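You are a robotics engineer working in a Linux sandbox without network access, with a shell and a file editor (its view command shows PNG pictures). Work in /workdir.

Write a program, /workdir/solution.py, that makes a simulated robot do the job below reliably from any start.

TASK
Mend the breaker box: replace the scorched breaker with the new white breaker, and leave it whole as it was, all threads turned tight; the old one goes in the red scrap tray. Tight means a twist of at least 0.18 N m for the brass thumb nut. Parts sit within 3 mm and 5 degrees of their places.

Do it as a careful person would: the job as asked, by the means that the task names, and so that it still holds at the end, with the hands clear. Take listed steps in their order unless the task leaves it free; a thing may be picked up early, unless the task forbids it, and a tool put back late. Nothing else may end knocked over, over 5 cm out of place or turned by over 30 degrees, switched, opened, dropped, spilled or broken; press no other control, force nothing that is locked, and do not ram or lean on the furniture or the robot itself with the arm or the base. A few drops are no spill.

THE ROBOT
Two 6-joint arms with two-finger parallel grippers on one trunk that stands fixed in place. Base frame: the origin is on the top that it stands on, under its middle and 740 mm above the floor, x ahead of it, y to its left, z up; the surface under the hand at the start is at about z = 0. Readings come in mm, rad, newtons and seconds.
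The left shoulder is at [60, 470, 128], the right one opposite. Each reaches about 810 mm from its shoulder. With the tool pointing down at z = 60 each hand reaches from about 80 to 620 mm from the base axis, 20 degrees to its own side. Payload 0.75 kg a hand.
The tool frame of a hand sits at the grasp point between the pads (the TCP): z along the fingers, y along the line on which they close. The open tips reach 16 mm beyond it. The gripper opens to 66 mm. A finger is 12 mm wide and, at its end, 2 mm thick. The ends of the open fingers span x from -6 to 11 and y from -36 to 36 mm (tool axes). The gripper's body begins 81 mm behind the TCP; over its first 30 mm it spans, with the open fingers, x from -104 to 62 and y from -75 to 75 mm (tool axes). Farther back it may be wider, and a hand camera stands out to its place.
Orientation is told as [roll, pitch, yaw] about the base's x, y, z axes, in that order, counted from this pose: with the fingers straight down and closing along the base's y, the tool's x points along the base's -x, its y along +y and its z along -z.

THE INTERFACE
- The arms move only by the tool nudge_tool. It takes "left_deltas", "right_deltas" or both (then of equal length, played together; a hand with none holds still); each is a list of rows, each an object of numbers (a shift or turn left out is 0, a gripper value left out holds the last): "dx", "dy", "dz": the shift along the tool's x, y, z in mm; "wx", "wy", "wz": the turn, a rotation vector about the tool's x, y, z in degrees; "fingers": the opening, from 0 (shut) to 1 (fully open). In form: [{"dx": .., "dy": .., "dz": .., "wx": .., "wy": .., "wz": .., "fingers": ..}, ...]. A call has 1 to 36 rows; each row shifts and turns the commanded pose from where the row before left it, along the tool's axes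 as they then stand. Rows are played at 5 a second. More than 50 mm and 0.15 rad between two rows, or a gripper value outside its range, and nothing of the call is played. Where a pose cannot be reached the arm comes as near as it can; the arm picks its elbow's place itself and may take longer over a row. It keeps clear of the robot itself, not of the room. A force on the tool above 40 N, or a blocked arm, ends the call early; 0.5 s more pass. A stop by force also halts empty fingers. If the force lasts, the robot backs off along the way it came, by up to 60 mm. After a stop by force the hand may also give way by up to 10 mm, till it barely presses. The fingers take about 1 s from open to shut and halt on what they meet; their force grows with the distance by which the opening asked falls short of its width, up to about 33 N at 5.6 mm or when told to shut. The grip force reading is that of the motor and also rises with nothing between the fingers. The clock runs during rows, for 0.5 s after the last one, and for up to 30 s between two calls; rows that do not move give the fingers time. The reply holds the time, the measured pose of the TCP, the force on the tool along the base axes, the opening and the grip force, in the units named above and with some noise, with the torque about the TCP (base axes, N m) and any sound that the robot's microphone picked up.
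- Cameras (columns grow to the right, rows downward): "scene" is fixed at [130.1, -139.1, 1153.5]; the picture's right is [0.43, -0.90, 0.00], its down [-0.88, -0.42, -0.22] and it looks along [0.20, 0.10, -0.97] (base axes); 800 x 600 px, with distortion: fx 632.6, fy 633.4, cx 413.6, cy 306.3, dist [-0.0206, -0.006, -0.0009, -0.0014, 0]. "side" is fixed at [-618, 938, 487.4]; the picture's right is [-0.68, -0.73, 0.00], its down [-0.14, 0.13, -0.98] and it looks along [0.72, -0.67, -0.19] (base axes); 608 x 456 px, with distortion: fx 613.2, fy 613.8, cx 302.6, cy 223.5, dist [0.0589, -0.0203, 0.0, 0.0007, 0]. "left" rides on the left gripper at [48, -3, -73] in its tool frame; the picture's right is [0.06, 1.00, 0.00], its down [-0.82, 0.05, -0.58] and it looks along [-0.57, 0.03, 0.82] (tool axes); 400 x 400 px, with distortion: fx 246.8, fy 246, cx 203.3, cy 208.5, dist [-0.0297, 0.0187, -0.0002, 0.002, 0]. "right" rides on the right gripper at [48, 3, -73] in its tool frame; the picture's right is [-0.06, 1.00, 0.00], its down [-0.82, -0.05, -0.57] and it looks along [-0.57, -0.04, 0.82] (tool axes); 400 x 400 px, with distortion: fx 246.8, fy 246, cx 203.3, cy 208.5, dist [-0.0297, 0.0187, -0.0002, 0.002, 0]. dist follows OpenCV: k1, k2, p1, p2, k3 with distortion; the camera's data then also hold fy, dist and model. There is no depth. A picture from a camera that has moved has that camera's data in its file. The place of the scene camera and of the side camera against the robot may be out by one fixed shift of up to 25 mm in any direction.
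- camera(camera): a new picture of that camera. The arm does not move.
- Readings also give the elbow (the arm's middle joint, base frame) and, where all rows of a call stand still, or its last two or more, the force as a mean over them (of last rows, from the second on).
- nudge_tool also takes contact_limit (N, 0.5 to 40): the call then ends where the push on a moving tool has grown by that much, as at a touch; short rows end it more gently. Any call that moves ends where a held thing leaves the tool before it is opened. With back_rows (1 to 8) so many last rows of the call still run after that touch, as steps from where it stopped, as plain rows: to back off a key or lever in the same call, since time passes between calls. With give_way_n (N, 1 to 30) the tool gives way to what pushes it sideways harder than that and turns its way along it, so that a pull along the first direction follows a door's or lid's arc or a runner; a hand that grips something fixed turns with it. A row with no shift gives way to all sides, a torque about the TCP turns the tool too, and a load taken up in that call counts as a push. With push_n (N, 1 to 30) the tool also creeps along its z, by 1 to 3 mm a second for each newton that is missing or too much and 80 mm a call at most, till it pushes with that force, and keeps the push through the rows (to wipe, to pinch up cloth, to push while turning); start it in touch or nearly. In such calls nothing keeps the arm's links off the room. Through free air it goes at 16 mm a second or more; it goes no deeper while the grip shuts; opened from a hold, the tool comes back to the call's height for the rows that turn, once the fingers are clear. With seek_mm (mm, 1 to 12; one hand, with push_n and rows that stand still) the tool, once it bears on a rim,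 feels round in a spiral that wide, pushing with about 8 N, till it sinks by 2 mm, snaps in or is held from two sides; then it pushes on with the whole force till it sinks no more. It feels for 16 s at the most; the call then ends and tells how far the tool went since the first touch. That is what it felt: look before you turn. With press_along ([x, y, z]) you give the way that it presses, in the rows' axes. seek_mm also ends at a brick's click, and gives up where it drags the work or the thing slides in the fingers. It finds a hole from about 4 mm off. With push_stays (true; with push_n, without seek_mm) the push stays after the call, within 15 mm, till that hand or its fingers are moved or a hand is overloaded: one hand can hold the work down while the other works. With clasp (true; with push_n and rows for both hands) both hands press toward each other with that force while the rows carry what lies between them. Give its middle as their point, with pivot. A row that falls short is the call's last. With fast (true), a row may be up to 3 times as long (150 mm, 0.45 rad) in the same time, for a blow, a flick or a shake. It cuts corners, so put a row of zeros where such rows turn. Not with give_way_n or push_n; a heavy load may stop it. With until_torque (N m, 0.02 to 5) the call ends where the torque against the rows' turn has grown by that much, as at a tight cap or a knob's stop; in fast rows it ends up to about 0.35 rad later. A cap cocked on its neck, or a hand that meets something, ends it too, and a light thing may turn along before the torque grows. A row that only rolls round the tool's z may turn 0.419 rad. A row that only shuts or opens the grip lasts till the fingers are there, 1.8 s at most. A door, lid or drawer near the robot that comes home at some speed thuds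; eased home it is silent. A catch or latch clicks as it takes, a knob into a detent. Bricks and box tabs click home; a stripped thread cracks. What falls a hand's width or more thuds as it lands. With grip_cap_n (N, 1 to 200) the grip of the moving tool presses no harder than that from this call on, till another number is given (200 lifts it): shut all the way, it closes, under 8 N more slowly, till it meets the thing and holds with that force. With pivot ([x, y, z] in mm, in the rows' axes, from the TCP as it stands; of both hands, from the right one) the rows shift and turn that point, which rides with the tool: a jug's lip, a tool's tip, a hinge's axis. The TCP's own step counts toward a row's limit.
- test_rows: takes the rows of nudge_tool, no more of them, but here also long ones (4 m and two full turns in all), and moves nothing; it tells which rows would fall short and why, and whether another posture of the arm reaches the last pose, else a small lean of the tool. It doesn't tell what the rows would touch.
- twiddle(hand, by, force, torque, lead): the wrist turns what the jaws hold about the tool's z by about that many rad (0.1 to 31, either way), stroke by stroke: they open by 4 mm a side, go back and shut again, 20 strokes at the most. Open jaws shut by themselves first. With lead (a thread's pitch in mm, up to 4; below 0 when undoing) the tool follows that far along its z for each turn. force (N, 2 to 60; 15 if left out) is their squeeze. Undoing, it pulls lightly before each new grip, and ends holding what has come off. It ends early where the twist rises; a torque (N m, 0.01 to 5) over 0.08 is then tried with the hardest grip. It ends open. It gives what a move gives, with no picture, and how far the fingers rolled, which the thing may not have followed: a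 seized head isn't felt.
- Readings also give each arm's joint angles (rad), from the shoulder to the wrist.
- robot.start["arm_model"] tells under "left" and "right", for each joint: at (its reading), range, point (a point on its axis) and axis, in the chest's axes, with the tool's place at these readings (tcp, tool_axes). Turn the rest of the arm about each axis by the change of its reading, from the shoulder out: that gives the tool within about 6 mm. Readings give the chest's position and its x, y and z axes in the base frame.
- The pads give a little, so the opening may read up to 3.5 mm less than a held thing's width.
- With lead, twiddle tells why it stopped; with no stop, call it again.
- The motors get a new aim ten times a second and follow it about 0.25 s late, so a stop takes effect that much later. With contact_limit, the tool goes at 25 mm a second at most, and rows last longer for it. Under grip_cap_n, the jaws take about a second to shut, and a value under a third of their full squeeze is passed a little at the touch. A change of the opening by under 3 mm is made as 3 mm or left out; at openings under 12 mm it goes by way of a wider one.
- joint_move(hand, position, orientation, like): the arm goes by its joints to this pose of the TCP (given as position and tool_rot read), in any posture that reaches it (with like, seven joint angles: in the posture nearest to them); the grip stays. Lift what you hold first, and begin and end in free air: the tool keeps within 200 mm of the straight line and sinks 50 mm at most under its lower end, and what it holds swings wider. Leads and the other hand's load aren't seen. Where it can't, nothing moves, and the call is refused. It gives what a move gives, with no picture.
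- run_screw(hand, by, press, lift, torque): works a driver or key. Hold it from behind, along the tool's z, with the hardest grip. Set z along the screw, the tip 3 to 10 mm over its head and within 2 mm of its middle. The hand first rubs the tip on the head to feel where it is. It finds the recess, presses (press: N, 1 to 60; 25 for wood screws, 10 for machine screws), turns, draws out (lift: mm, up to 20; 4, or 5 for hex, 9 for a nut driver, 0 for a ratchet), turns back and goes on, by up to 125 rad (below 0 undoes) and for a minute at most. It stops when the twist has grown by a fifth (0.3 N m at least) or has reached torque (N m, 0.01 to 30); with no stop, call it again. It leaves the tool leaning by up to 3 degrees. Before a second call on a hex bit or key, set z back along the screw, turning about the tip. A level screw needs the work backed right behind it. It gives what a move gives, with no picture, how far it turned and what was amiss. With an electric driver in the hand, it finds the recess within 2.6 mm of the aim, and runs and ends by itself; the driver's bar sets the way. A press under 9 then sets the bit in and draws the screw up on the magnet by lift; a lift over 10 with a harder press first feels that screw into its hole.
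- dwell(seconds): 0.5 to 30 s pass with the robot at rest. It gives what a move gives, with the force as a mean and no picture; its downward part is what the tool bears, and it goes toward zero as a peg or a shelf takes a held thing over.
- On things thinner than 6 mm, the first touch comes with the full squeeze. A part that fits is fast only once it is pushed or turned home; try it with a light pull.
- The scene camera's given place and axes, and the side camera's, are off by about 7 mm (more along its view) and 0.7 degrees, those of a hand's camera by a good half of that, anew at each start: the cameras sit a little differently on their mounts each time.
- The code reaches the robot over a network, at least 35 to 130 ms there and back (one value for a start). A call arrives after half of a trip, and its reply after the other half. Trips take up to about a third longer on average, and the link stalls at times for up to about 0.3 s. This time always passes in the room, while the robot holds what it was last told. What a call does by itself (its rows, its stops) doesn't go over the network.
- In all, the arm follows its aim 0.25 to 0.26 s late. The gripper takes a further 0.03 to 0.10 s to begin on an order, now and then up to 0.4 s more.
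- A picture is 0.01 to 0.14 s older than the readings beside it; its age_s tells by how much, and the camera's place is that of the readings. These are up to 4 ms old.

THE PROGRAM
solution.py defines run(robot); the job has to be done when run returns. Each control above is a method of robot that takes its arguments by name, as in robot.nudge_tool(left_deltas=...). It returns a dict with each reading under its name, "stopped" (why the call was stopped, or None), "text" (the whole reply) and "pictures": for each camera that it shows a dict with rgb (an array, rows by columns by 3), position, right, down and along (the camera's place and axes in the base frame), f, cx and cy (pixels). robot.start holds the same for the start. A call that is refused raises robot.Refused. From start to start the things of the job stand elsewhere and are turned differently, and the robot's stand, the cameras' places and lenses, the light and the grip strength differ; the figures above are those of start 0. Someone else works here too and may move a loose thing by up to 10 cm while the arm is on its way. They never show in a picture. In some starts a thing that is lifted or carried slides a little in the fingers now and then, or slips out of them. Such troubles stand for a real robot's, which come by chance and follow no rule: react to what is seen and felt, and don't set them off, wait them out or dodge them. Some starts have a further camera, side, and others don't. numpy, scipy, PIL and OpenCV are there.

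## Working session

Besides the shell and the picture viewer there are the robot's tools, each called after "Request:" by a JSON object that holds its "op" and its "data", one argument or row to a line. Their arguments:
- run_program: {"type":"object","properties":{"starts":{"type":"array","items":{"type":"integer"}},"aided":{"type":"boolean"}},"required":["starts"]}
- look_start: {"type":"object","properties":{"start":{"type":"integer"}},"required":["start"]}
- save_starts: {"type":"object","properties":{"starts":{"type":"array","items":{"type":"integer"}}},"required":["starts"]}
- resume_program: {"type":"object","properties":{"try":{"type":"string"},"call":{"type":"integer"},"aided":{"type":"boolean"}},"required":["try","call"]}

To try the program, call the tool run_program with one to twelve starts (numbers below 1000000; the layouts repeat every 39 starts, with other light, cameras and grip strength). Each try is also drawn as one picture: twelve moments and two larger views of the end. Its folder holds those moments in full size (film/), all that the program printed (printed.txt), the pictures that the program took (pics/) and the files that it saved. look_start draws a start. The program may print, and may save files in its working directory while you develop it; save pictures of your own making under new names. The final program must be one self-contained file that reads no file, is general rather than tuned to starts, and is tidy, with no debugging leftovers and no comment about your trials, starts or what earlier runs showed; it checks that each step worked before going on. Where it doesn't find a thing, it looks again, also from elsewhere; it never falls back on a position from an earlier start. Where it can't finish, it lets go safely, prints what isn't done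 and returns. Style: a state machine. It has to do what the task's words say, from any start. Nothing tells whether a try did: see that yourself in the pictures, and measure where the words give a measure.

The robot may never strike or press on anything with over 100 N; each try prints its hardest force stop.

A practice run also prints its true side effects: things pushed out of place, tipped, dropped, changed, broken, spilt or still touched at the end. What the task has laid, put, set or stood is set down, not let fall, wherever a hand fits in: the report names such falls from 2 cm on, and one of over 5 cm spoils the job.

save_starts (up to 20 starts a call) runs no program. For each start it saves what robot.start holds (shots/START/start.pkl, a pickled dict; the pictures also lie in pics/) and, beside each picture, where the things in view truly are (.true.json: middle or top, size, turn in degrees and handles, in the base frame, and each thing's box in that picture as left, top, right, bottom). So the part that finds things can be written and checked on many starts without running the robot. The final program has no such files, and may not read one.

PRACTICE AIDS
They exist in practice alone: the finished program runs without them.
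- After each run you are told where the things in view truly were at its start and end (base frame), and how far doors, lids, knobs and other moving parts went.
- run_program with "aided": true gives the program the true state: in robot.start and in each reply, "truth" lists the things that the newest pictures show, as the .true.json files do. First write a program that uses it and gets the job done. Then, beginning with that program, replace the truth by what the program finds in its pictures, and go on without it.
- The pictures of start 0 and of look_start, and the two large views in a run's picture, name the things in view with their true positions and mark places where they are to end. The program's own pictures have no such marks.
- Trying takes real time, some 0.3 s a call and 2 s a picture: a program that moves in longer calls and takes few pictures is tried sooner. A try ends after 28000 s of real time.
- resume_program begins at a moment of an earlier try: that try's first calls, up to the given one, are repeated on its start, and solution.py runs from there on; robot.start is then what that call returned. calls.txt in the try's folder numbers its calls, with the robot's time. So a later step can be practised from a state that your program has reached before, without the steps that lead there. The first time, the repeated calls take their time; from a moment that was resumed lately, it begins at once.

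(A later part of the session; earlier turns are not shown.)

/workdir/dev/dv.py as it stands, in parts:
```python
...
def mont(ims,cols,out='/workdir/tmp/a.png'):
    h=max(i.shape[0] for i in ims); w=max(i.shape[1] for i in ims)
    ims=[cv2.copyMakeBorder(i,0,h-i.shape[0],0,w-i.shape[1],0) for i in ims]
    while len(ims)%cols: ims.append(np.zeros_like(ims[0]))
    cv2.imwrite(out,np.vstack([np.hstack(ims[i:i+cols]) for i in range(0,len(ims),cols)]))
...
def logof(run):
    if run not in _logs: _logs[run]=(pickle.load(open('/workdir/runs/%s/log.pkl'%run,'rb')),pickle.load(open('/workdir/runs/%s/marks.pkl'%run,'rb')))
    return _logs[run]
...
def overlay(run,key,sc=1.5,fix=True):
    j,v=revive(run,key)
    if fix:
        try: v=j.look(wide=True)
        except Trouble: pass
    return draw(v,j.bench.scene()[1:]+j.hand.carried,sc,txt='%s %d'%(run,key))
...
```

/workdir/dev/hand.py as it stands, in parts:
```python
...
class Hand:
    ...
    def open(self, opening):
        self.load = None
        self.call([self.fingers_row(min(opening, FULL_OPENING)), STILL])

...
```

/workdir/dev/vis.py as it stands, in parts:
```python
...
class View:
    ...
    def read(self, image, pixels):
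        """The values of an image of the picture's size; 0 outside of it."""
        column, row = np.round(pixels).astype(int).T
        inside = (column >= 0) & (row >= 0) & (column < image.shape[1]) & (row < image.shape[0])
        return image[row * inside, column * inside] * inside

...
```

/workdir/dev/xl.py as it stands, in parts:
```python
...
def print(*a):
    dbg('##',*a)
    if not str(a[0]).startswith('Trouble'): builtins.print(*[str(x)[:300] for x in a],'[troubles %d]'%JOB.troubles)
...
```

```bash
cd /workdir; sed -n 346,700p dev/job.py; cat dev/xl.py
```

```text
    def finish(self):
        """See that the scorched breaker still lies in the tray, and clear the hands."""
        self.check_tray()
        self.rest()
        return self.report if self.bench.old.done else self.choose

    def report(self):
        left = [part.name for part in self.bench.parts if not part.done]
        print("Not done: the %s." % ", the ".join(left) if left else "The breaker box is mended.")
        return None

    # ---- looking ----

    def look(self, wide=False, needed=False):
        """A picture from the hand at work.  It corrects the lie of the load and, if it shows the box, the hand's pose."""
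        bench, hand = self.bench, self.hand
        view = hand.look()
        if hand.load is not None:
            if not hand.holds():
                raise Trouble("the %s has slipped out" % hand.load.name)
            self.follow_load(view)
        if bench.box is not None:
            others = [(BOARD, bench.box), *bench.loose(), *hand.carried]
            found = track(view, bench.assembly(), bench.box, spread(10, 4) if wide else HAND_DOUBT, 45 if wide else 12,
                          others, hand.pose, [(0, 0, yaw) for yaw in (-4, 0, 4)], enough=0.66)
            if found.share > 0.5 and found.count > (60 if needed else 140):
                hand.correct(bench.box @ inv(found.pose) @ hand.pose)
                view.camera, self.box_missed = hand.pose @ hand.mount, 0
            elif needed:
                self.box_missed += 1
                raise Trouble("the box is not seen clearly")
        return view

    def follow_load(self, view):
        """Correct how the load lies in the hand.  It may slide down at any time, but it takes a jolt to turn it."""
        hand, part, others = self.hand, self.hand.load, self.bench.scene()
        pads, drops, least = hand.pose @ pose(PADS), (0, 5, 10, 15), 30 - 10 * part.is_nut
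        found = track(view, part.solid, hand.pose @ hand.grasp, SLIDE_DOUBT, 2, others, pads, drops=drops, enough=0.9 * hand.share)
        if hand.jolted or found.share < 0.9 * hand.share:
            T = hand.pose @ hand.squared_grasp()
            if part is self.bench.busbar:
                free = track_lean(view, part.solid, T, LEANING_DOUBT, 6, others, pads, BUSBAR_LEANS if hand.jolted else (), drops)
            else:
                doubt, leans = (KNOCKED_DOUBT, range(-16, 17, 8)) if hand.knocked else (GRASP_DOUBT, (0,))
                free = track(view, part.solid, T, doubt, 4, others, pads, [(0, lean, 0) for lean in leans], drops, 0.6)
            if free.count > least and free.share > found.share + (0 if hand.jolted else 0.15):
                found = free
        if found.share > 0.45 and found.count > least:
            hand.grasp, hand.share = inv(hand.pose) @ found.pose, max(found.share, hand.share)
            hand.jolted = hand.knocked = False

    def overview(self):
        """A picture from the scene camera, with the hands out of the way."""
        self.rest()
        view = View(self.robot.camera(camera="scene")["pictures"]["scene"])
        view.camera = self.scene_fix @ view.camera
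        return view

    def likely_places(self, thing):
        """Where a thing was last seen, where the scene camera shows its colour, and then all over the table."""
        bench = self.bench
        if thing.last_seen is not None:
            yield apply(thing.last_seen, thing.middle)
        view, relief = self.overview(), bench.relief(without=thing)
        for pixel in bench.patches(view, thing, bench.scene(thing))[:4]:
            yield bench.support(view, pixel, thing.size[2] / 2, relief)
        yield from lattice((200, 400), (-330, -110, 110, 330), (0,))

    def find(self, thing):
        """The pose of a thing whose place is not known; two views have to agree on it."""
        for point in self.likely_places(thing):
            self.use(self.nearest_hand(point))
            for nearer in (0, 1, 1):
                height = 125 + thing.size.max() / 2 + 30 * (1 - nearer)
                self.hand.travel(self.viewpoint(point, height, 85 if nearer and thing.is_nut else 15))
                self.hand.open(FULL_OPENING)
                found = self.bench.detect(self.look(wide=True), thing)
                if merit(found) < 0.4 + 0.07 * nearer:
                    break
                aimed_at, point = point, apply(found.pose, thing.middle)
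                if nearer and np.linalg.norm(point - aimed_at) < 30:
                    return found.pose
        raise Trouble("the %s was not found" % thing.name)

    def viewpoint(self, point, height, ahead=15):
        """A pose from which the hand at work sees a point of the table, at least so far ahead of its fingers."""
        heading = math.degrees(math.atan2(*(point - self.hand.arm.shoulder)[1::-1]))
        poses = [flat(*point[:2], 0, heading + yaw) @ hand_pose(-back, 0, height, 0)
                 for back in (ahead, 85, 140) for yaw in sorted(range(-150, 151, 30), key=abs)]
        poses = [T for T in poses if math.hypot(*T[:2, 3]) > 200]
        return next((T for lean in (0, 20) for T in poses if self.hand.reaches(T, lean)), self.hand.pose)

    def spot(self, thing, view, needed=True):
        """Correct the place of a loose thing; it counts as lost if it is needed and not there."""
        others, reach = self.bench.scene(thing) + self.hand.carried, 25 if needed else 5
        if thing is self.bench.busbar:
            found = track_lean(view, thing.solid, thing.place, spread(3, (2, 8, 3)), reach, others,
                               thing.place @ pose(thing.middle), BUSBAR_LEANS if thing.last_seen is not None else ())
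        else:
            yaws = (-8, 0, 8) if thing.last_seen is None else (-8, 0, 8, 180)
            tilt = 1 if (thing.is_nut or thing is self.bench.tray) and tilt_of(thing.place) < 25 else 4
            found = track(view, thing.solid, thing.place, spread((6, 6, 3), (tilt, tilt, 6)), reach, others,
                          pose(apply(thing.place, thing.middle)), [(0, 0, yaw) for yaw in yaws])
        if found.share > 0.45 and found.count > 22:
            thing.place = found.pose
        elif needed:
            thing.lose(thing.place)
            raise Trouble("the %s is not where it was" % thing.name)

    def confirm(self, part):
        """See that a part stays as it was left."""
        self.spot(part, self.look())
        self.bench.note(part, part.place)

    def check_tray(self):
        bench = self.bench
        self.use(self.nearest_hand(bench.tray.place[:3, 3]))
        self.hand.travel(self.viewpoint(bench.tray.place[:3, 3], 190))
        self.hand.open(FULL_OPENING)
        view, bench.old.done = self.look(wide=True), False
        for thing in (bench.tray, bench.old):
            self.spot(thing, view)
            bench.note(thing, thing.place)

    def measure(self, part):
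        """Correct how high a part sits over its home."""
        bench, view = self.bench, self.look(needed=True)
        found = track(view, part.solid, bench.pose_of(part), spread((0.5, 0.5, 3), 0.3), 5, bench.scene(part), enough=0.6)
        if found.share < 0.4:
            part.lose(bench.pose_of(part))
            raise Trouble("the %s is not in its place" % part.name)
        part.seat = raised(part.home, (inv(bench.box @ part.home) @ found.pose)[2, 3])

    # ---- planning ----

    def nearest_hand(self, point):
        return min(self.hands.values(), key=lambda hand: hand.distance(point))

    def own_hand(self, part):
        return self.nearest_hand((self.bench.box @ part.home)[:3, 3])

    def plan_grip(self, part):
        """The hand, the grip and the opening with which to take a part as it lies."""
        bench, own, options = self.bench, self.own_hand(part), []
        if part.seat is not None:
            grip = next(g for g in part.grips if g.lean == part.lean and abs(wrap(hand_yaw(g.pose) - part.yaw)) < 1)
            return own, grip, NUT_OPENING if part.is_nut else grip.width + 14
        bare, close, wide = (bench.relief(margin, part) for margin in (0, 2, 8))
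        sunk = np.clip(bare.at(apply(part.place, [part.middle]))[0] - apply(part.place, part.corners)[:, 2].min(), 0, 12)
        for place, grip, hand in itertools.product(part.alike(raised(part.place, sunk)), part.grips, self.hands.values()):
            goal = place @ grip.pose
            if hand_tilt(goal) > 50 or abs(goal[2, 1]) > 0.4:
                continue
            cost = 0.3 * hand_tilt(goal) + 40 * abs(goal[2, 1]) + 30 * (hand is not own)
            cost += abs(grip.lean) if grip.fitting else 40 + tilt_of(part.best_lying(inv(grip.pose), 46))
            cost += 0.03 * abs(wrap(hand_yaw(goal) - math.degrees(math.atan2(*(goal[:3, 3] - hand.arm.shoulder)[1::-1]))))
            for spare, relief, room, penalty in ((14, wide, 1, 0), (14, close, 1, 6), (7, close, 1, 14), (7, bare, -2, 40)):
                points = hand_points(grip.width + spare)
                if min(relief.room(apply(backed(goal, back), points)) for back in (0, 15, 30, 45)) > room:
                    options.append((cost + penalty, len(options), place, hand, grip, grip.width + spare))
                    break
        for _, _, place, hand, grip, opening in sorted(options):
            if hand.reaches(place @ grip.pose, most=6) and hand.reaches(backed(place @ grip.pose, 60), most=16):
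                part.place = raised(place, -sunk)
                return hand, grip, opening
        part.lose(part.place)
        raise Trouble("the %s cannot be gripped as it lies" % part.name)

    def plan_spot(self, part):
        """The pose in which to set the load down: as upright as the grip allows, and clear of other things."""
        bench, hand = self.bench, self.hand
        lying, bare = part.best_lying(hand.grasp), bench.relief()
        to_tray = part is bench.old and not bench.tray.lost
        near = bench.relief(2 if part is bench.busbar else 8)
        yaw = yaw_of(hand.pose @ hand.grasp @ inv(lying))
        if to_tray:
            turns = (yaw - yaw_of(bench.tray.place) + change for change in sorted(range(-180, 180, 30), key=abs))
            spots = (bench.tray.place @ flat(0, 0, TRAY_FLOOR, each) @ lying for each in turns)
        elif part is bench.busbar and tilt_of(lying) < 25:
            places = sorted(range(-350, 351, 10), key=lambda y: abs(y - part.parking[1]))
            spots = (bench.box @ pose((BOARD_FRONT - EDGE_GAP, y, 0)) @ turned(y=tilt) for tilt in (6, 3, 1) for y in places)
            spots = (spot for spot in spots if bare.is_level(apply(spot, part.shell - (14, 0, 0)), 10))
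        else:
            spots = (flat(*point, yaw + change) @ lying for point, change in bench.free_spots(apply(bench.box, part.parking)))
            spots = (spot for spot in spots if all(bare.is_level(apply(spot, part.shell), margin) for margin in part.margins))
        points = hand_points(hand.grip.width + 14)
        for spot in spots:
            goal = spot @ inv(hand.grasp)
            if ((to_tray or 270 < self.own_hand(part).distance(goal[:3, 3]) < 545)
                    and near.room(apply(goal, points)) > 0 and hand.reaches(goal) and hand.reaches(raised(goal, 60), 10)):
                return spot
        bench.strangers, part.misses = [], 0
        raise Trouble("there is no room for the %s" % part.name)

    # ---- handling ----

    def use(self, hand):
        if hand is not self.hand:
            self.rest()
            self.hand = hand

    def rest(self):
        goal = hand_pose(310, math.copysign(440, self.hand.arm.shoulder[1]), 290, 0)
        if apart(self.hand.pose, goal)[0] > 40:
            self.hand.travel(goal, rest=1)

    def touch_down(self, spot):
        hand = self.hand
        hand.settle(raised(spot, 20) @ inv(hand.grasp), 1.5, 3.5, 1.5, hand.grasp[:3, 3])
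        hand.move(raised(spot, 8) @ inv(hand.grasp), step=4, free=False)
        for _ in range(4):
            height = hand.pose[2, 3]
            hand.push(2, rows=10)
            if hand.pose[2, 3] > height - 13:
                return
        raise Trouble("the %s does not come to rest" % hand.load.name)

    def pull(self, height):
        """Lift the load, more briskly if a catch holds it; tells whether it came, and goes back if not."""
        hand, start = self.hand, self.hand.pose
        for step in (3,) if hand.load.catch is None else (3, 12, 24):
            hand.move(hand.reach(raised(start, height), hand.angles)[0], step=step, free=False)
            rise = hand.pose[2, 3] - start[2, 3]
            if not hand.holds() or rise > (height - 6 if -hand.force[2] > STUCK else 5):
                return True
            hand.move(start, step=3, free=False)
        hand.call(hand.relax_rows())
        return False

    def press(self, slack):
        """Push harder and harder till no more than so many catches are slack, and ease off; tells whether that came."""
        for force in (10, 16, 23, 30):
            if self.slack_catches > slack:
                self.hand.push(force)
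        self.hand.push(1)
        return self.slack_catches <= slack

    def let_go(self, part, relax=True):
        """Open and draw back."""
        hand = self.hand
        if not hand.holds():
            raise Trouble("the %s has slipped out" % part.name)
        part.place, part.last_seen = hand.pose @ hand.grasp, None
        if relax:
            hand.call(hand.relax_rows())
        hand.open(NUT_OPENING if part.is_nut else hand.grip.width + 14)
        hand.move(hand.reach(backed(hand.pose, 30), hand.angles)[0], step=6, rest=1)

    def over_home(self, height):
        """The pose of the hand that holds its load so high over its home."""
        return raised(self.bench.box @ self.hand.load.home, height) @ inv(self.hand.grasp)

    def load_height(self):
        return (inv(self.bench.box @ self.hand.load.home) @ self.hand.pose @ self.hand.grasp)[2, 3]

    def sink(self):
        """Lower the load toward its home in short steps, keeping it in line; tells whether it got down."""
        hand, stalls, lead, looked = self.hand, 0, np.zeros(3), self.load_height()
        floor = 10 if hand.load.is_nut else 4
        while stalls < 4 and not (stalls and hand.force[2] > 8) and self.load_height() > floor + 1:
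            if self.load_height() < looked - 28:
                self.look()
                looked = self.load_height()
            height = self.load_height()
            off = hand.miss(self.over_home(height), hand.grasp[:3, 3])[:3]
            lead = np.clip(0.85 * lead + 0.7 * (off - np.clip(off, -0.9, 0.9)), -4, 4)
            hand.adjust(pose(lead) @ self.over_home(max(height - 4, floor - 1) - 2 * stalls), spread((0.5, 0.5, 1.2), 0.5),
                        hand.grasp[:3, 3], free=False)
            stalls = stalls + 1 if self.load_height() > height - 0.8 else 0
        return self.load_height() < floor + 2.5

    def over_nut(self, nut, height, yaw=None):
        """The pose of the hand on the axis of a nut; its roll stays as it is unless a yaw is given."""
        yaw = hand_yaw(inv(self.bench.box) @ self.hand.pose) if yaw is None else yaw
        return self.bench.pose_of(nut) @ hand_pose(0, 0, height, yaw)

    def go_to_nut(self, nut):
        self.use(self.own_hand(nut))
        hand = self.hand
        hand.travel(self.over_nut(nut, 80, nut.yaw), rest=1)
        hand.open(NUT_OPENING)
        self.look(wide=True, needed=True)
        hand.move(self.over_nut(nut, 46, nut.yaw), step=15)
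        self.measure(nut)
        hand.settle(self.over_nut(nut, 42), 0.8, 4)
        hand.move(self.over_nut(nut, 22.5), step=5)

    def release_nut(self, nut):
        """Open, roll to where the camera faces the breakers, and measure the nut."""
        hand = self.hand
        hand.open(NUT_OPENING)
        facing = wrap(hand.wrist + hand_yaw(inv(self.bench.box) @ hand.pose) - nut.yaw)
        hand.call(hand.roll_rows(facing - hand.wrist))
        self.measure(nut)

    def leave_nut(self, nut):
        hand = self.hand
        hand.open(NUT_OPENING)
        hand.move(backed(hand.pose, 24), step=6)
        hand.move(self.over_nut(nut, 46, nut.yaw), rest=1)
        self.measure(nut)

    def grip_nut(self, nut, wrist, force, offset=pose()):
        """Roll the open hand round the nut to an angle of the wrist, and grip."""
        hand = self.hand
        if apart(hand.pose, self.over_nut(nut, 21.5))[0] > 9:
            raise Trouble("the hand has come off the %s" % nut.name)
        hand.call([hand.fingers_row(NUT_OPENING)] + hand.roll_rows(wrist - hand.wrist))
        hand.settle(self.over_nut(nut, 21.5) @ offset, 1.0, 1.5, 1.2)
        hand.shut(force)
        if abs(hand.width - 24.5) > 3:
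            raise Trouble("the grip on the %s is not right" % nut.name)

    def stroke(self, nut, degrees, force):
        """Grip a nut and turn it clockwise."""
        self.grip_nut(nut, -degrees / 2, force)
        if self.hand.call(self.hand.roll_rows(degrees)):
            raise Trouble("the %s does not turn freely" % nut.name)
        nut.seat = raised(nut.home, np.clip(nut.height - degrees / 360, 0, THREAD_LENGTH))

    def turn_until(self, twist, steps, readings):
        """Turn the held nut by these steps, till the mean of the last readings reaches a twist; tells whether it did."""
        hand, felt = self.hand, [0.0] * readings
        for step in steps:
            hand.call(hand.roll_rows(step) + [STILL] * 2)
            felt.append(hand.twist)
            if np.mean(felt[-readings:]) > twist:
                return True
        return False


def run(robot):
    job = Job(robot)
    state = job.choose
    while state is not None:
        state = job.step(state)
# dev: experiment layer (logging, checkpoints)
import pickle,builtins,base64,time,traceback
_dbg=open('dbg.txt','w')
def dbg(*a,**k): builtins.print(*a,file=_dbg,flush=True)
def print(*a):
    dbg('##',*a)
    if not str(a[0]).startswith('Trouble'): builtins.print(*[str(x)[:300] for x in a],'[troubles %d]'%JOB.troubles)
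np.set_printoptions(precision=1,suppress=True,linewidth=200)
def tw(T): v=to_twist(T); return np.r_[v[:3],np.degrees(v[3:])]
def extra(rep): return {k:v for k,v in rep.items() if v is not None and not k.startswith(('left_','right_','chest','right joints','left joints','text','pictures','truth','hardest','stops so','time_s'))}
class Rec:
    def __init__(s, robot): s._r=robot; s.start=robot.start; s.Refused=robot.Refused; s.log=[dict(name='start',kw={},rep=robot.start)]; s.base=0
    def __getattr__(s, n):
        f=getattr(s._r,n)
        def g(**kw):
            rep=f(**kw); s.log.append(dict(name=n,kw=kw,rep=rep))
            e=extra(rep) if n!='camera' else None
            if e: dbg('   !',s.n,str(e)[:200])
            return rep
        return g
    @property
    def n(s): return s.base+len(s.log)-1
JOB=None
def things(j): return [*j.bench.parts,j.bench.tray,j.bench.case]
def sname(solid):
    if JOB is None: return '?'
    return next((t.name for t in things(JOB) if t.solid is solid),'box')
TRUE={'cover':'grey breaker cover','busbar':'orange busbar','scorched breaker':'scorched breaker','new breaker':'new white breaker','left thumb nut':'brass thumb nut','right thumb nut':'brass thumb nut','scrap tray':'red scrap tray','main switch':'grey main switch','lighting breaker':'cream lighting breaker'}
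def truth(name):
    for l in JOB.robot.log[::-1][:12]:
        t=[x for x in l['rep'].get('truth',[]) if x['name']==TRUE.get(name)]
        if t: return [(x['centre'],x['yaw'],x['tilt']) for x in t]
ATTR=('place','seat','last_seen','astray','done','loosened','misses')
def snapshot(j):
    th={t.name:{k:getattr(t,k) for k in ATTR if hasattr(t,k)} for t in things(j)}
    hs={s:{**{k:v for k,v in H.__dict__.items() if k not in('robot','arm','reply')},'load':H.load and H.load.name,'grip':H.grip and tuple(H.grip)} for s,H in j.hands.items()}
    d={k:v for k,v in j.__dict__.items() if k not in('robot','hands','bench','hand','part')}
    return pickle.dumps((th,hs,d,j.hand.side,j.part and j.part.name))
def restore(j,blob):
    th,hs,d,side,part=pickle.loads(blob); by={t.name:t for t in things(j)}
    for n,a in th.items(): by[n].__dict__.update(a)
    for s,H in j.hands.items():
        H.__dict__.update(hs[s]); H.load=by.get(H.load); H.grip=H.grip and Grip(*H.grip); H.reply=j.robot.start
    j.__dict__.update(d); j.hand=j.hands[side]; j.part=by.get(part)
_track=track
def track(view,solid,T,doubt,reach,others=(),pivot=None,*a,**k):
    t0=time.process_time(); f=_track(view,solid,T,doubt,reach,others,pivot,*a,**k); P=T if pivot is None else pivot
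    if f.count or sname(solid)!='box': dbg('   %d %s %.2f %d'%(JOB.robot.n,sname(solid),f.share,f.count),tw(inv(P)@f.pose@inv(T)@P),'%.1fs'%(time.process_time()-t0))
    return f
_detect=Bench.detect
def _d(self,view,thing,*a):
    t0=time.process_time(); f=_detect(self,view,thing,*a)
    dbg('   %d detect %s %.2f %d'%(JOB.robot.n,thing.name,f.share,f.count),None if f.pose is None else (apply(f.pose,thing.middle),round(yaw_of(f.pose)),round(tilt_of(f.pose))),truth(thing.name) or '','%.1fs'%(time.process_time()-t0)); return f
Bench.detect=_d
_hl=Hand.look
def _l(self):
    v=_hl(self); self.robot.log[-1]['snap']=snapshot(JOB); return v
Hand.look=_l
_settle=Hand.settle
def _s(self,goal,*a,**k):
    n=self.robot.n; _settle(self,goal,*a,**k)
    if self.robot.n-n>5: dbg('   settle',self.robot.n-n,self.miss(goal,a[3] if len(a)>3 else (0,0,0))*[1,1,1,57.3,57.3,57.3])
Hand.settle=_s
_pd=Hand.push
def _p(self,force,*a,**k):
    z=self.pose[:3,3]; _pd(self,force,*a,**k); dbg('   push',force,k or '','d',self.pose[:3,3]-z,'F',self.force,'at',self.load and tw(inv(JOB.bench.box@self.load.home)@self.pose@self.grasp))
Hand.push=_p
_sink=Job.sink
def _k(self):
    n=self.robot.n; o=lambda:tw(inv(self.bench.box@self.hand.load.home)@self.hand.pose@self.hand.grasp); a=o(); ok=_sink(self); dbg('   sink',ok,self.robot.n-n,a,o(),self.hand.force); return ok
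Job.sink=_k
_pg=Job.plan_grip
def _g(self,part):
    t0=time.process_time(); h,g,o=_pg(self,part); dbg('   grip',h.side,'lean',g.lean,g.fitting,'open',o,'tilt %.0f yaw %.0f'%(hand_tilt(self.bench.pose_of(part)@g.pose),hand_yaw(self.bench.pose_of(part)@g.pose)),'%.1fs'%(time.process_time()-t0)); return h,g,o
Job.plan_grip=_g
_ps=Job.plan_spot
def _q(self,part):
    t0=time.process_time(); T=_ps(self,part); dbg('   spot',T[:3,3],'tilt %.0f hand %.0f'%(tilt_of(T),hand_tilt(T@inv(self.hand.grasp))),'%.1fs'%(time.process_time()-t0)); return T
Job.plan_spot=_q
_st=Job.stroke
def _t(self,nut,*a,**k):
    _st(self,nut,*a,**k); dbg('   stroke',a,'wrist %.0f h %.1f tq %.2f w %.1f'%(self.hand.wrist,nut.height,self.hand.twist,self.hand.width))
Job.stroke=_t
_tu=Job.turn_until
def _u(self,*a):
    n=len(self.robot.log); h=self.part.height; ok=_tu(self,*a); dbg('   turn h %.1f'%h,ok,' '.join('%d'%round(100*l['rep'][self.hand.side+'_wrist_torque'][2]) for l in self.robot.log[n:])); return ok
Job.turn_until=_u
_tl=track_lean
def track_lean(view,solid,T,*a):
    t0=time.process_time(); f=_tl(view,solid,T,*a); dbg('   %d busbar %.2f %d'%(JOB.robot.n,f.share,f.count),tw(inv(T)@f.pose),'tilt %.0f'%tilt_of(f.pose),'%.1fs'%(time.process_time()-t0)); return f
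def run(robot):
    global JOB
    robot=Rec(robot); state='choose'
    if RESUME:
        state,robot.base,blob,model=pickle.loads(base64.b64decode(RESUME)); state=THEN or state; robot.start={**model,**robot.start}
    job=JOB=Job(robot); model={k:v for k,v in robot.start.items() if k not in('pictures','truth','text')}
    if RESUME: restore(job,blob)
    marks=[]; state=getattr(job,state)
    try:
        while state:
            nm=state.__name__
            if nm!='choose':
                marks.append((nm+':'+(job.part.name.split()[0] if job.part else ''),robot.n,snapshot(job),model)); dbg('==',marks[-1][0],robot.n,'t',job.hand.reply['time_s'],'shift',job.hand.shift,np.degrees(turn_vector(job.hand.tilt)))
            if nm==STOP: break
            state=job.step(state)
            if nm not in('choose','take') and job.part and truth(job.part.name): dbg('   true',truth(job.part.name))
    except Exception as e:
        print('EXC',[(f.name,f.lineno) for f in traceback.extract_tb(e.__traceback__)][-5:],repr(e))
    finally:
        dbg('cpu',time.process_time()); marks.append(('end',robot.n,snapshot(job),model)); pickle.dump(marks,open('marks.pkl','wb')); pickle.dump(robot.log,open('log.pkl','wb'))
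STOP=None
```

```bash
cd /workdir; cat tmp/h.py; cat dev/tr.sh dev/sh.sh dev/lg.py dev/dv.py; grep -n "insert:cover" -A22 runs/025_start74/dbg.txt | head -120
```

```text
# replay held episodes with the present follow_load:  h.py parts(comma) [verbose] ; VAR=file to patch
import os; os.environ['OMP_NUM_THREADS']='1'; os.environ['OPENBLAS_NUM_THREADS']='1'
exec(open('/workdir/dev/dv.py').read())
cv2.setNumThreads(1)
if os.environ.get('VAR'): exec(open(os.environ['VAR']).read())
import multiprocessing as mp
def job_at(ep,k):
    r=_R(); r.start=ep['start']; j=Job(r); th,hs,d,side,part=pickle.loads(k['snap']); by={t.name:t for t in things(j)}
    for n,a in th.items(): by[n].__dict__.update(a)
    for s,H in j.hands.items(): H.__dict__.update(hs[s]); H.load=by.get(H.load); H.grip=H.grip and Grip(*H.grip)
    j.hand=j.hands[side]; j.part=by.get(part); r.camera=lambda camera:{'pictures':{side:k['pic']}}
    return j
def play(ep,show=None):
    out=[]; keep=None; misses=0; t0=time.process_time()
    for k in ep['looks']:
        j=job_at(ep,k); H=j.hand
        if not H.holds(): break
        if keep is None: H.grip=Grip(*ep['grip']); H.grasp=ep['grasp0']; H.upright=H.grasp[:3,2]; H.jolted=True; H.share=0
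        else: H.__dict__.update(keep)
        if k['misses']>max(misses,1): H.jolted=True
        misses=k['misses']
        v=H.look()
        if not os.environ.get('OLD'): j.follow_load(v)
        else: H.grasp=k['grasp']
        keep={a:getattr(H,a) for a in('grasp','upright','jolted','share','grip')}
        if show is not None: show.append(draw(v,H.carried,1.2,txt='%s %d'%(ep['run'],k['i']),others=j.bench.scene()))
        e=None if k['true'] is None else np.r_[apply(H.grasp,H.load.middle)-k['true'],tilt_of(k['pose']@H.grasp)-k['tilt']]
        out.append((k['i'],k['state'],misses,e,tw(pose(-PADS)@H.grasp@H.grip.pose@pose(PADS)),getattr(j,'note','')))
    return ep['run'],ep['part'],out,time.process_time()-t0
def episodes(names):
    return [e for f in sorted(glob.glob('/workdir/tmp/eps_*.pkl')) for e in pickle.load(open(f,'rb')) if any(n in e['part'] for n in names) and any(k['true'] is not None for k in e['looks'])]
if __name__=='__main__':
    eps=episodes(sys.argv[1].split(',')); res=mp.Pool(2).map(play,eps,1); pickle.dump(res,open('/workdir/tmp/res.pkl','wb'))
    for name in sorted({r[1].split()[-1] for r in res}):
        E=np.array([o[3] for r in res if r[1].endswith(name) for o in r[2] if o[3] is not None]); 
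        print(name,len(E),'mean',E.mean(0),'sd',E.std(0),'>2:',(np.abs(E[:,:3])>2).sum(0),'>3.5:',(np.abs(E)>3.5).sum(0),'cpu/look %.2f'%(sum(r[3] for r in res if r[1].endswith(name))/sum(len(r[2]) for r in res if r[1].endswith(name))))
    if len(sys.argv)>2:
        for run,part,out,_ in res:
            bad=[o for o in out if o[3] is not None and (np.abs(o[3])>(2.5,2.5,3,4)).any()]
            if bad: print(run[:3],run[9:],part.split()[0],' '.join('%d%s(%.0f %.0f %.0f|%.0f)'%(o[0],'*'*(o[2]>1),*o[3]) for o in bad[:7]))
#!/bin/bash
# troubles of a run
for d in /workdir/runs/$1_*; do echo "$(basename $d): $(awk '/^==/{s=$2" "$3} /^## /{sub(/^## (Trouble: )?/,""); printf "[%s] %s ", s, $0}' $d/dbg.txt | sed 's/the //g' | cut -c1-${2:-600})"; done
#!/bin/bash
# show dbg between call numbers:  sh.sh run from to
awk -v a=$2 -v b=$3 '/^==/{n=$3} n>=a && n<=b' /workdir/runs/$1/dbg.txt | sed -E 's/ shift .*//; s/ [0-9.]+s$//; s/ +/ /g; s/\[ /[/g' | cut -c1-${4:-170}
import pickle,sys,numpy as np
np.set_printoptions(precision=1,suppress=True,linewidth=220)
log=pickle.load(open('/workdir/runs/%s/log.pkl'%sys.argv[1],'rb'))
for i in range(int(sys.argv[2]),min(int(sys.argv[3]),len(log))):
    l=log[i]; r=l['rep']
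    if l['name']=='camera': print(i,'cam',l['kw']['camera']); continue
    if l['name']!='nudge_tool': print(i,l['name'],l['kw']); continue
    s='left' if 'left_deltas' in l['kw'] else 'right'; d=l['kw'][s+'_deltas']
    print(i,s[0],len(d),np.array([sum(x.get(k,0) for x in d) for k in('dx','dy','dz','wx','wy','wz')]),[round(x['fingers']*66) for x in d if 'fingers' in x] or '',{k:v for k,v in l['kw'].items() if 'deltas' not in k} or '','->',r[s+'_position'],np.degrees(r[s+'_tool_rot']),'F',r[s+'_contact_force'],'tz',r[s+'_wrist_torque'][2],'w',r[s+'_grip_width'],r['time_s'],r['stopped'] or '',
      {k:v for k,v in r.items() if not k.startswith(("left joints","right joints","left_","right_",'chest','text','pictures','truth','stop','time','hardest'))} or '')
# dev helpers
import sys,pickle,os,glob,time
for _f in ('head','geom','vis','hand','parts','job'): exec(open(f'/workdir/dev/{_f}.py').read())
np.set_printoptions(precision=1,suppress=True,linewidth=200)
def tw(T): v=to_twist(T); return np.r_[v[:3],np.degrees(v[3:])]
def rd(rep,side): return pose(rep[side+'_position'],Rotation.from_euler('xyz',rep[side+'_tool_rot']).as_matrix()@TOOL_DOWN)
def shots(path):
    log=pickle.load(open(path,'rb')); last=log[0]['rep']; out=[]
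    for i,l in enumerate(log[1:],1):
        if l['name']=='camera':
            side=l['kw']['camera']
            out.append(dict(i=i,side=side,tag=l.get('tag'),pic=l['rep']['pictures'][side],rep=last,truth=l['rep'].get('truth')))
        elif 'left_position' in l['rep']: last=l['rep']
    return out
def handview(s,mount,T=None):
    T=rd(s['rep'],s['side']) if T is None else T; v=View(s['pic'],T@mount); w=s['rep'][s['side']+'_grip_width']
    v.free[v.shadow([apply(T,(FINGER_HULL+(0,w/2,0))*(1,k,1)) for k in(-1,1)])]=0; return v
def draw(view,items,sc=2,rot=True,txt='',others=()):
    im=(255*(view.smooth[...,::-1]/255.)**.7).astype(np.uint8); im=cv2.resize(im,None,fx=sc,fy=sc,interpolation=cv2.INTER_CUBIC)
    for k,(solid,T) in enumerate(items):
        if T is None: continue
        o=Outline(view,solid,T,[x for j,x in enumerate(items) if j!=k and x[1] is not None]+list(others))
        if len(o.points)==0: continue
        px,n,off,w=o.edges(view,T,2); ok=((np.abs(off)<.9)&(w>.1)).any(1)
        for u,g in zip(px,ok): cv2.circle(im,tuple(int(round(((v+.5)*sc-.5)*16)) for v in u),16 if sc>1.3 else 10,(0,255,0) if g else (255,0,255),-1,cv2.LINE_AA,4)
    if rot and im.shape[0]==im.shape[1]: im=cv2.rotate(im,cv2.ROTATE_180)
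    cv2.putText(im,txt,(4,16),0,.5,(0,255,255),1); return im
def mont(ims,cols,out='/workdir/tmp/a.png'):
    h=max(i.shape[0] for i in ims); w=max(i.shape[1] for i in ims)
    ims=[cv2.copyMakeBorder(i,0,h-i.shape[0],0,w-i.shape[1],0) for i in ims]
    while len(ims)%cols: ims.append(np.zeros_like(ims[0]))
    cv2.imwrite(out,np.vstack([np.hstack(ims[i:i+cols]) for i in range(0,len(ims),cols)]))
ATTR=('place','seat','last_seen','astray','done','loosened','misses')
def things(j): return [*j.bench.parts,j.bench.tray,j.bench.case]
class _R: pass
_logs={}
def logof(run):
    if run not in _logs: _logs[run]=(pickle.load(open('/workdir/runs/%s/log.pkl'%run,'rb')),pickle.load(open('/workdir/runs/%s/marks.pkl'%run,'rb')))
    return _logs[run]
def revive(run,key):
    """job at a mark (name or name#k) or at the picture of call number key; gives job, view"""
    log,marks=logof(run); r=_R(); r.start={**marks[0][3],**log[0]['rep']}; j=Job(r); base=marks[0][1]
    if isinstance(key,str): nm,_,k=key.partition('#'); blob=[m for m in marks if m[0]==nm][int(k or 0)][2]
    else: blob=log[key-base]['snap']
    th,hs,d,side,part=pickle.loads(blob); by={t.name:t for t in things(j)}
    for n,a in th.items(): by[n].__dict__.update(a)
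    for s,H in j.hands.items(): H.__dict__.update(hs[s]); H.load=by.get(H.load); H.grip=H.grip and Grip(*H.grip)
    j.__dict__.update(d); j.hand=j.hands[side]; j.part=by.get(part)
    if isinstance(key,str): return j,None
    r.camera=lambda camera: log[key-base]['rep']; return j,j.hand.look()
def overlay(run,key,sc=1.5,fix=True):
    j,v=revive(run,key)
    if fix:
        try: v=j.look(wide=True)
        except Trouble: pass
    return draw(v,j.bench.scene()[1:]+j.hand.carried,sc,txt='%s %d'%(run,key))
def raw(run,key,sc=1.5):
    log,marks=logof(run); p=list(log[key-marks[0][1]]['rep']['pictures'].values())[0]
    return draw(View(p),[],sc,txt='%s %d'%(run,key))
263:== insert:cover 452 t 686.5 shift [ 0.4 -0.9 -1.4] [-0.3  3.  -1. ]
264-   455 cover 0.55 70 [-0.  -0.  -0.1  0.   0.  -0. ] 0.9s
265-   455 cover 0.60 76 [-0.5 -0.1 -0.2  0.2  0.3  0.3] 0.9s
266-   455 box 0.91 277 [ 0.6 -0.6  2.8  0.2 -0.2  0.6] 0.2s
267-   457 cover 0.44 57 [ 0.  -0.   4.1  0.   0.  -0. ] 1.1s
268-   457 cover 0.50 65 [-0.5  0.1  4.1 -0.1  0.4 -0.2] 1.0s
269-   457 box 0.81 257 [-0.4 -0.2 -0.3 -0.1 -0.  -0.3] 0.2s
270-   459 cover 0.39 51 [ 0.  -0.   4.2  0.   0.  -0. ] 0.9s
271-   459 cover 0.61 68 [ 2.9 -0.8  0.4  1.1  1.3  0.2] 0.6s
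272-   459 box 0.86 264 [ 0.1  0.4 -0.2  0.2  0.1 -0. ] 0.1s
273-   462 cover 0.52 59 [ 0.  0.  0. -0.  0.  0.] 0.9s
274-   462 cover 0.55 65 [-0.1 -0.5  0.6 -0.3 -0.4 -0.2] 1.1s
275-   462 box 0.79 207 [ 0.1 -0.5  0.3 -0.2 -0.4 -0.2] 0.2s
276-   settle 7 [ 0.   0.3 -0.2 -0.6  0.4  0.3]
277-   470 cover 0.50 56 [ 0.   0.   0.6  0.   0.  -0. ] 1.0s
278-   470 cover 0.46 51 [-0.1  0.2  0.6 -0.2  0.1  0.1] 1.3s
279-   470 box 0.75 167 [ 0.2  0.4 -0.8 -0.4 -0.1 -0.1] 0.2s
280-   settle 11 [ 0.9  0.8  0.7 -0.7  0.1 -0.5]
281-   sink False 5 [-0.9 -0.8 27.3  0.7 -0.1  0.5] [ 1.1  0.9 23.3  0.9 -0.5 -0.4] [ 0.2  1.9 11. ]
282-## Trouble: the cover does not go into its place.
283-   true [([317.0, -40.0, 99.0], -90.0, 0)]
284-== recover:cover 487 t 726.8 shift [-0.1 -0.2  0.3] [-0.9  2.6 -1.1]
285-   true [([317.0, -40.0, 99.0], -90.0, 1)]
286:== insert:cover 488 t 728.2 shift [-0.1 -0.2  0.3] [-0.9  2.6 -1.1]
287-   491 cover 0.53 60 [ 0.   0.   3.2 -0.   0.   0. ] 1.0s
288-   491 cover 0.64 74 [ 0.1 -0.4  2.4  0.6  0.4  0.1] 0.1s
289-   491 box 0.91 326 [ 0.9 -0.1  0.6  0.5  0.2  0.5] 0.3s
290-   493 cover 0.62 71 [-0.   0.   0.1 -0.  -0.   0. ] 0.1s
291-   493 box 0.86 302 [-1.5  0.2 -0.3 -0.   0.4  0. ] 0.3s
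292-   494 cover 0.64 73 [-0.  0.  0. -0. -0.  0.] 0.1s
293-   494 box 0.84 291 [ 0.4 -0.1 -0.5 -0.  -0.2 -0.2] 0.2s
294-   496 cover 0.54 62 [-0.  0. -0. -0. -0.  0.] 0.7s
295-   496 cover 0.58 70 [-0.1 -0.3 -0.4 -0.9  0.1 -0.4] 0.6s
296-   496 box 0.80 220 [-0.1 -0.1  0.2 -0.1 -0.2 -0.2] 0.2s
297-   settle 7 [ 0.2 -0.2  0.1 -0.3  0.6  0. ]
298-   504 cover 0.61 70 [-0. -0.  0.  0. -0.  0.] 0.9s
299-   504 cover 0.56 62 [-0.1  0.2 -1.6  0.1  0.8  0.4] 0.9s
300-   504 box 0.75 194 [ 0.2  0.2  0.4 -0.1 -0.  -0. ] 0.2s
301-   settle 9 [-0.  -0.6  1.5 -0.6  0.7  0.1]
302-   sink False 9 [ 0.   0.6 26.5  0.7 -0.7 -0.1] [ 0.8  0.7 20.2  0.  -0.9 -0.3] [-1.5 -1.  10.2]
303-## Trouble: the cover does not go into its place.
304-   true [([318.0, -40.0, 106.0], -90.0, 1)]
305-== recover:cover 523 t 760.1 shift [-0.  -0.3  0.6] [-0.8  2.9 -1. ]
306-   true [([318.0, -41.0, 106.0], -90.0, 1)]
307:== insert:cover 524 t 761.5 shift [-0.  -0.3  0.6] [-0.8  2.9 -1. ]
308-   527 cover 0.54 62 [-0.  -0.   0.2  0.   0.   0. ] 1.1s
309-   527 cover 0.58 67 [-0.1 -0.3 -0.1  0.7 -0.7  0.1] 1.8s
310-   527 box 0.88 300 [ 0.2 -0.  -0.4  0.2  0.2  0.5] 0.3s
311-   529 cover 0.52 60 [-0.   0.   0.1 -0.  -0.   0. ] 0.9s
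312-   529 cover 0.61 68 [ 1.2 -0.5 -3.   1.3  1.3  0.1] 0.8s
313-   529 box 0.86 306 [-0.1 -0.   0.3 -0.1  0.  -0.2] 0.2s
314-   533 cover 0.51 59 [-0.  0.  0. -0. -0.  0.] 1.1s
315-   533 cover 0.47 57 [-0.1 -0.3  0.   0.4 -0.   0. ] 1.1s
316-   533 box 0.85 306 [-0.3  0.1  0.2  0.1 -0.1  0.1] 0.2s
317-   settle 9 [-0.1  0.3 -2.2 -0.1  0.3 -0.2]
318-   543 cover 0.41 48 [-0.   0.   0.1 -0.  -0.   0. ] 0.9s
319-   543 cover 0.58 65 [ 1.5 -0.5 -3.   0.4  1.   0.1] 1.0s
320-   543 box 0.80 238 [-0.1 -0.5  0.4 -0.1  0.1 -0.2] 0.2s
321-   548 cover 0.43 49 [-0.  -0.   0.3 -0.  -0.  -0. ] 1.0s
322-   548 cover 0.55 61 [-0.5  0.4  0.3 -1.1 -0.1  0.2] 0.9s
323-   548 box 0.75 188 [ 0.2  0.  -0.5 -0.3 -0.2 -0.1] 0.1s
324-   settle 7 [ 0.5  0.2 -1.7 -0.1  0.7 -0.3]
325-   sink False 4 [-0.5 -0.2 29.7  0.1 -0.7  0.3] [-1.3  0.5 25.4  0.5 -0.2  0.3] [-3.4 -3.6  8.2]
326-## Trouble: the cover does not go into its place.
327-   true [([319.0, -41.0, 97.0], -89.0, 2)]
328-== recover:cover 560 t 800.1 shift [-0.5 -0.4  0.6] [-0.7  2.7 -1. ]
329-   true [([319.0, -41.0, 97.0], -89.0, 2)]
330:== insert:cover 561 t 801.5 shift [-0.5 -0.4  0.6] [-0.7  2.7 -1. ]
331-   564 cover 0.50 56 [ 0. -0.  2.  0.  0. -0.] 1.0s
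332-   564 cover 0.53 60 [-0.1 -0.3  2.5  0.8  1.  -0.2] 1.3s
333-   564 box 0.87 295 [ 0.8  0.3  0.7  0.4 -0.3  0.3] 0.3s
334-   566 cover 0.40 45 [ 0.1  0.4  8.4 -0.2 -0.1 -0.1] 1.0s
335-   566 cover 0.50 57 [ 0.2  0.2  2.3 -1.1  0.6 -0. ] 1.0s
336-   566 box 0.81 250 [-0.7 -0.1 -0.7 -0.1  0.1 -0.3] 0.2s
337-   569 cover 0.48 54 [ 0.  -0.  -1.3  0.   0.  -0. ] 0.6s
338-   569 cover 0.58 66 [-0.1 -0.1  3.7 -0.3  0.1 -0.1] 1.0s
339-   569 box 0.83 274 [-0.1  1.3 -1.3 -0.   0.9  0.4] 0.2s
340-   settle 6 [-0.1  0.2  0.6  1.1  0.3  0.2]
341-   576 cover 0.53 57 [-0.1  0.5  5.4 -0.1 -0.1 -0.1] 0.6s
342-   576 cover 0.59 64 [ 0.  -0.1  5.2 -0.   0.  -0.1] 0.8s
343-   576 box 0.77 207 [-0.3 -1.5  0.8 -0.6 -0.4 -0.1] 0.2s
344-   settle 9 [-0.1 -0.7 -2.2  0.7 -0.7 -0.1]
345-   586 cover 0.66 71 [-0.  -0.   0.2 -0.  -0.  -0. ] 0.1s
346-   586 box 0.80 247 [0.1 0.2 1.3 0.6 0.  0. ] 0.2s
347-   sink False 5 [ 0.1  0.1 28.9  0.  -0.2 -0.1] [-0.6  0.4 20.4  0.4 -0.4 -0. ] [-2.  -4.6  8.7]
348-## Trouble: the cover does not go into its place.
349-   true [([318.0, -42.0, 103.0], -90.0, 1)]
350-== recover:cover 594 t 835.6 shift [-0.3 -0.5  1.4] [-0.4  3.  -0.7]
351-   true [([318.0, -42.0, 103.0], -90.0, 1)]
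352-== park:cover 595 t 837.0 shift [-0.3 -0.5  1.4] [-0.4  3.  -0.7]
--
370:== insert:cover 622 t 872.4 shift [-0.3 -0.5  1.4] [-0.4  3.  -0.7]
371-   625 cover 0.56 72 [-0.  -0.  -0.1  0.   0.  -0. ] 1.1s
372-   625 cover 0.61 79 [-0.6 -0.4 -0.3  0.1  0.3  0.3] 1.1s
373-   625 box 0.94 286 [ 1.   0.5  0.2  0.1 -0.2  0.2] 0.2s
374-   627 cover 0.51 65 [-0. -0.  0.  0.  0. -0.] 0.9s
375-   627 cover 0.58 74 [-0.5 -0.2 -0.   0.5  0.2  0.2] 0.8s
376-   627 box 0.86 276 [-0.9 -0.5 -0.5 -0.1 -0.1 -0.5] 0.2s
377-   629 cover 0.43 55 [-0. -0. -0.  0.  0. -0.] 0.8s
378-   629 cover 0.52 66 [-0.2 -0.3  0.3  0.5 -0.   0. ] 0.8s
379-   629 box 0.83 263 [-0.3  0.5 -0.1  0.1  0.1  0. ] 0.2s
380-   631 cover 0.45 58 [ 0.   0.  -0.1 -0.   0.   0. ] 1.0s
381-   631 cover 0.57 72 [-0.4 -0.  -0.3  0.1  0.3  0. ] 1.0s
382-   631 box 0.78 209 [ 0.3 -0.8  0.3 -0.1  0.   0.1] 0.2s
383-   settle 8 [-0.1  0.4  0.2 -0.1  0.2 -0.2]
384-   640 cover 0.43 55 [ 0.  -0.   0.1  0.   0.  -0. ] 1.0s
385-   640 cover 0.65 82 [-0.4 -0.3  0.7  1.1 -0.1  0.2] 0.1s
386-   640 box 0.74 169 [ 0.1  0.  -0.7 -0.3 -0.2 -0.3] 0.2s
387-   settle 11 [ 0.2  0.3  2.4 -0.7  0.1 -0.2]
388-   sink True 6 [-0.2 -0.3 25.6  0.7 -0.1  0.2] [-0.6 -0.5  0.1  0.  -0.1  0.4] [2.6 7.5 4.7]
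389-   true [([318.0, -46.0, 68.0], -89.0, 1)]
390-== press_home:cover 657 t 911.2 shift [-0.6 -0.3  0.5] [-0.7  2.8 -1.1]
391-   push 4 {'rows': 12} d [-0.3  0.  -1.5] F [2.3 5.7 6.6] at [-0.9 -0.5 -1.4  0.  -0.1  0.4]
392-   659 cover 0.68 82 [ 0.3 -0.5 -0.3  0.  -0.  -0. ] 0.7s
```

```bash
cd /workdir; grep -n "take:cover" -A14 runs/025_start74/dbg.txt | cut -c1-150 | sed -n 30,80p; cat > tmp/c1.py <<'E'
exec(open('/workdir/dev/dv.py').read())
run='025_start74'
log,marks=logof(run)
for m in marks:
    if 'cover' in m[0]: print(m[0],m[1],end='; ')
ks=[i for i,l in enumerate(log) if l['name']=='camera' and 432<i<475]
print(ks)
mont([overlay(run,k,1.4) for k in ks[:6]],3)
E
python3 tmp/c1.py
```

```text
267-   457 cover 0.44 57 [ 0.  -0.   4.1  0.   0.  -0. ] 1.1s
268-   457 cover 0.50 65 [-0.5  0.1  4.1 -0.1  0.4 -0.2] 1.0s
--
361:== take:cover 606 t 856.6 shift [-0.3 -0.5  1.4] [-0.4  3.  -0.7]
362-   grip right lean 0 True open 23.0 tilt 1 yaw 89 0.0s
363-   611 cover 0.78 228 [-0.1  0.4 -0.1  0.2  0.2  0. ] 0.2s
364-   613 cover 0.72 144 [-0.4 -0.5  0.1  0.2 -0.6  0.2] 0.1s
365-   616 cover 0.79 124 [-0.5 -0.3 -0.6 -0.   1.2  0.6] 0.1s
366-== lift:cover 620 t 870.4 shift [-0.3 -0.5  1.4] [-0.4  3.  -0.7]
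367-   622 cover 0.60 78 [ 0.  -0.   0.5  0.   0.   0. ] 0.1s
368-   622 cover 0.64 83 [ 0.4 -0.2  0.4  0.2 -0.1  0.1] 0.1s
369-   true [([102.0, -185.0, 43.0], -91.0, 0)]
370-== insert:cover 622 t 872.4 shift [-0.3 -0.5  1.4] [-0.4  3.  -0.7]
371-   625 cover 0.56 72 [-0.  -0.  -0.1  0.   0.  -0. ] 1.1s
372-   625 cover 0.61 79 [-0.6 -0.4 -0.3  0.1  0.3  0.3] 1.1s
373-   625 box 0.94 286 [ 1.   0.5  0.2  0.1 -0.2  0.2] 0.2s
374-   627 cover 0.51 65 [-0. -0.  0.  0.  0. -0.] 0.9s
375-   627 cover 0.58 74 [-0.5 -0.2 -0.   0.5  0.2  0.2] 0.8s
take:cover 202; lift:cover 215; park:cover 218; recover:scorched 276; take:cover 436; lift:cover 450; insert:cover 452; recover:cover 487; insert:cover 488; recover:cover 523; insert:cover 524; recover:cover 560; insert:cover 561; recover:cover 594; park:cover 595; take:cover 606; lift:cover 620; insert:cover 622; press_home:cover 657; [436, 440, 442, 447, 452, 455, 457, 459, 462, 470]
```

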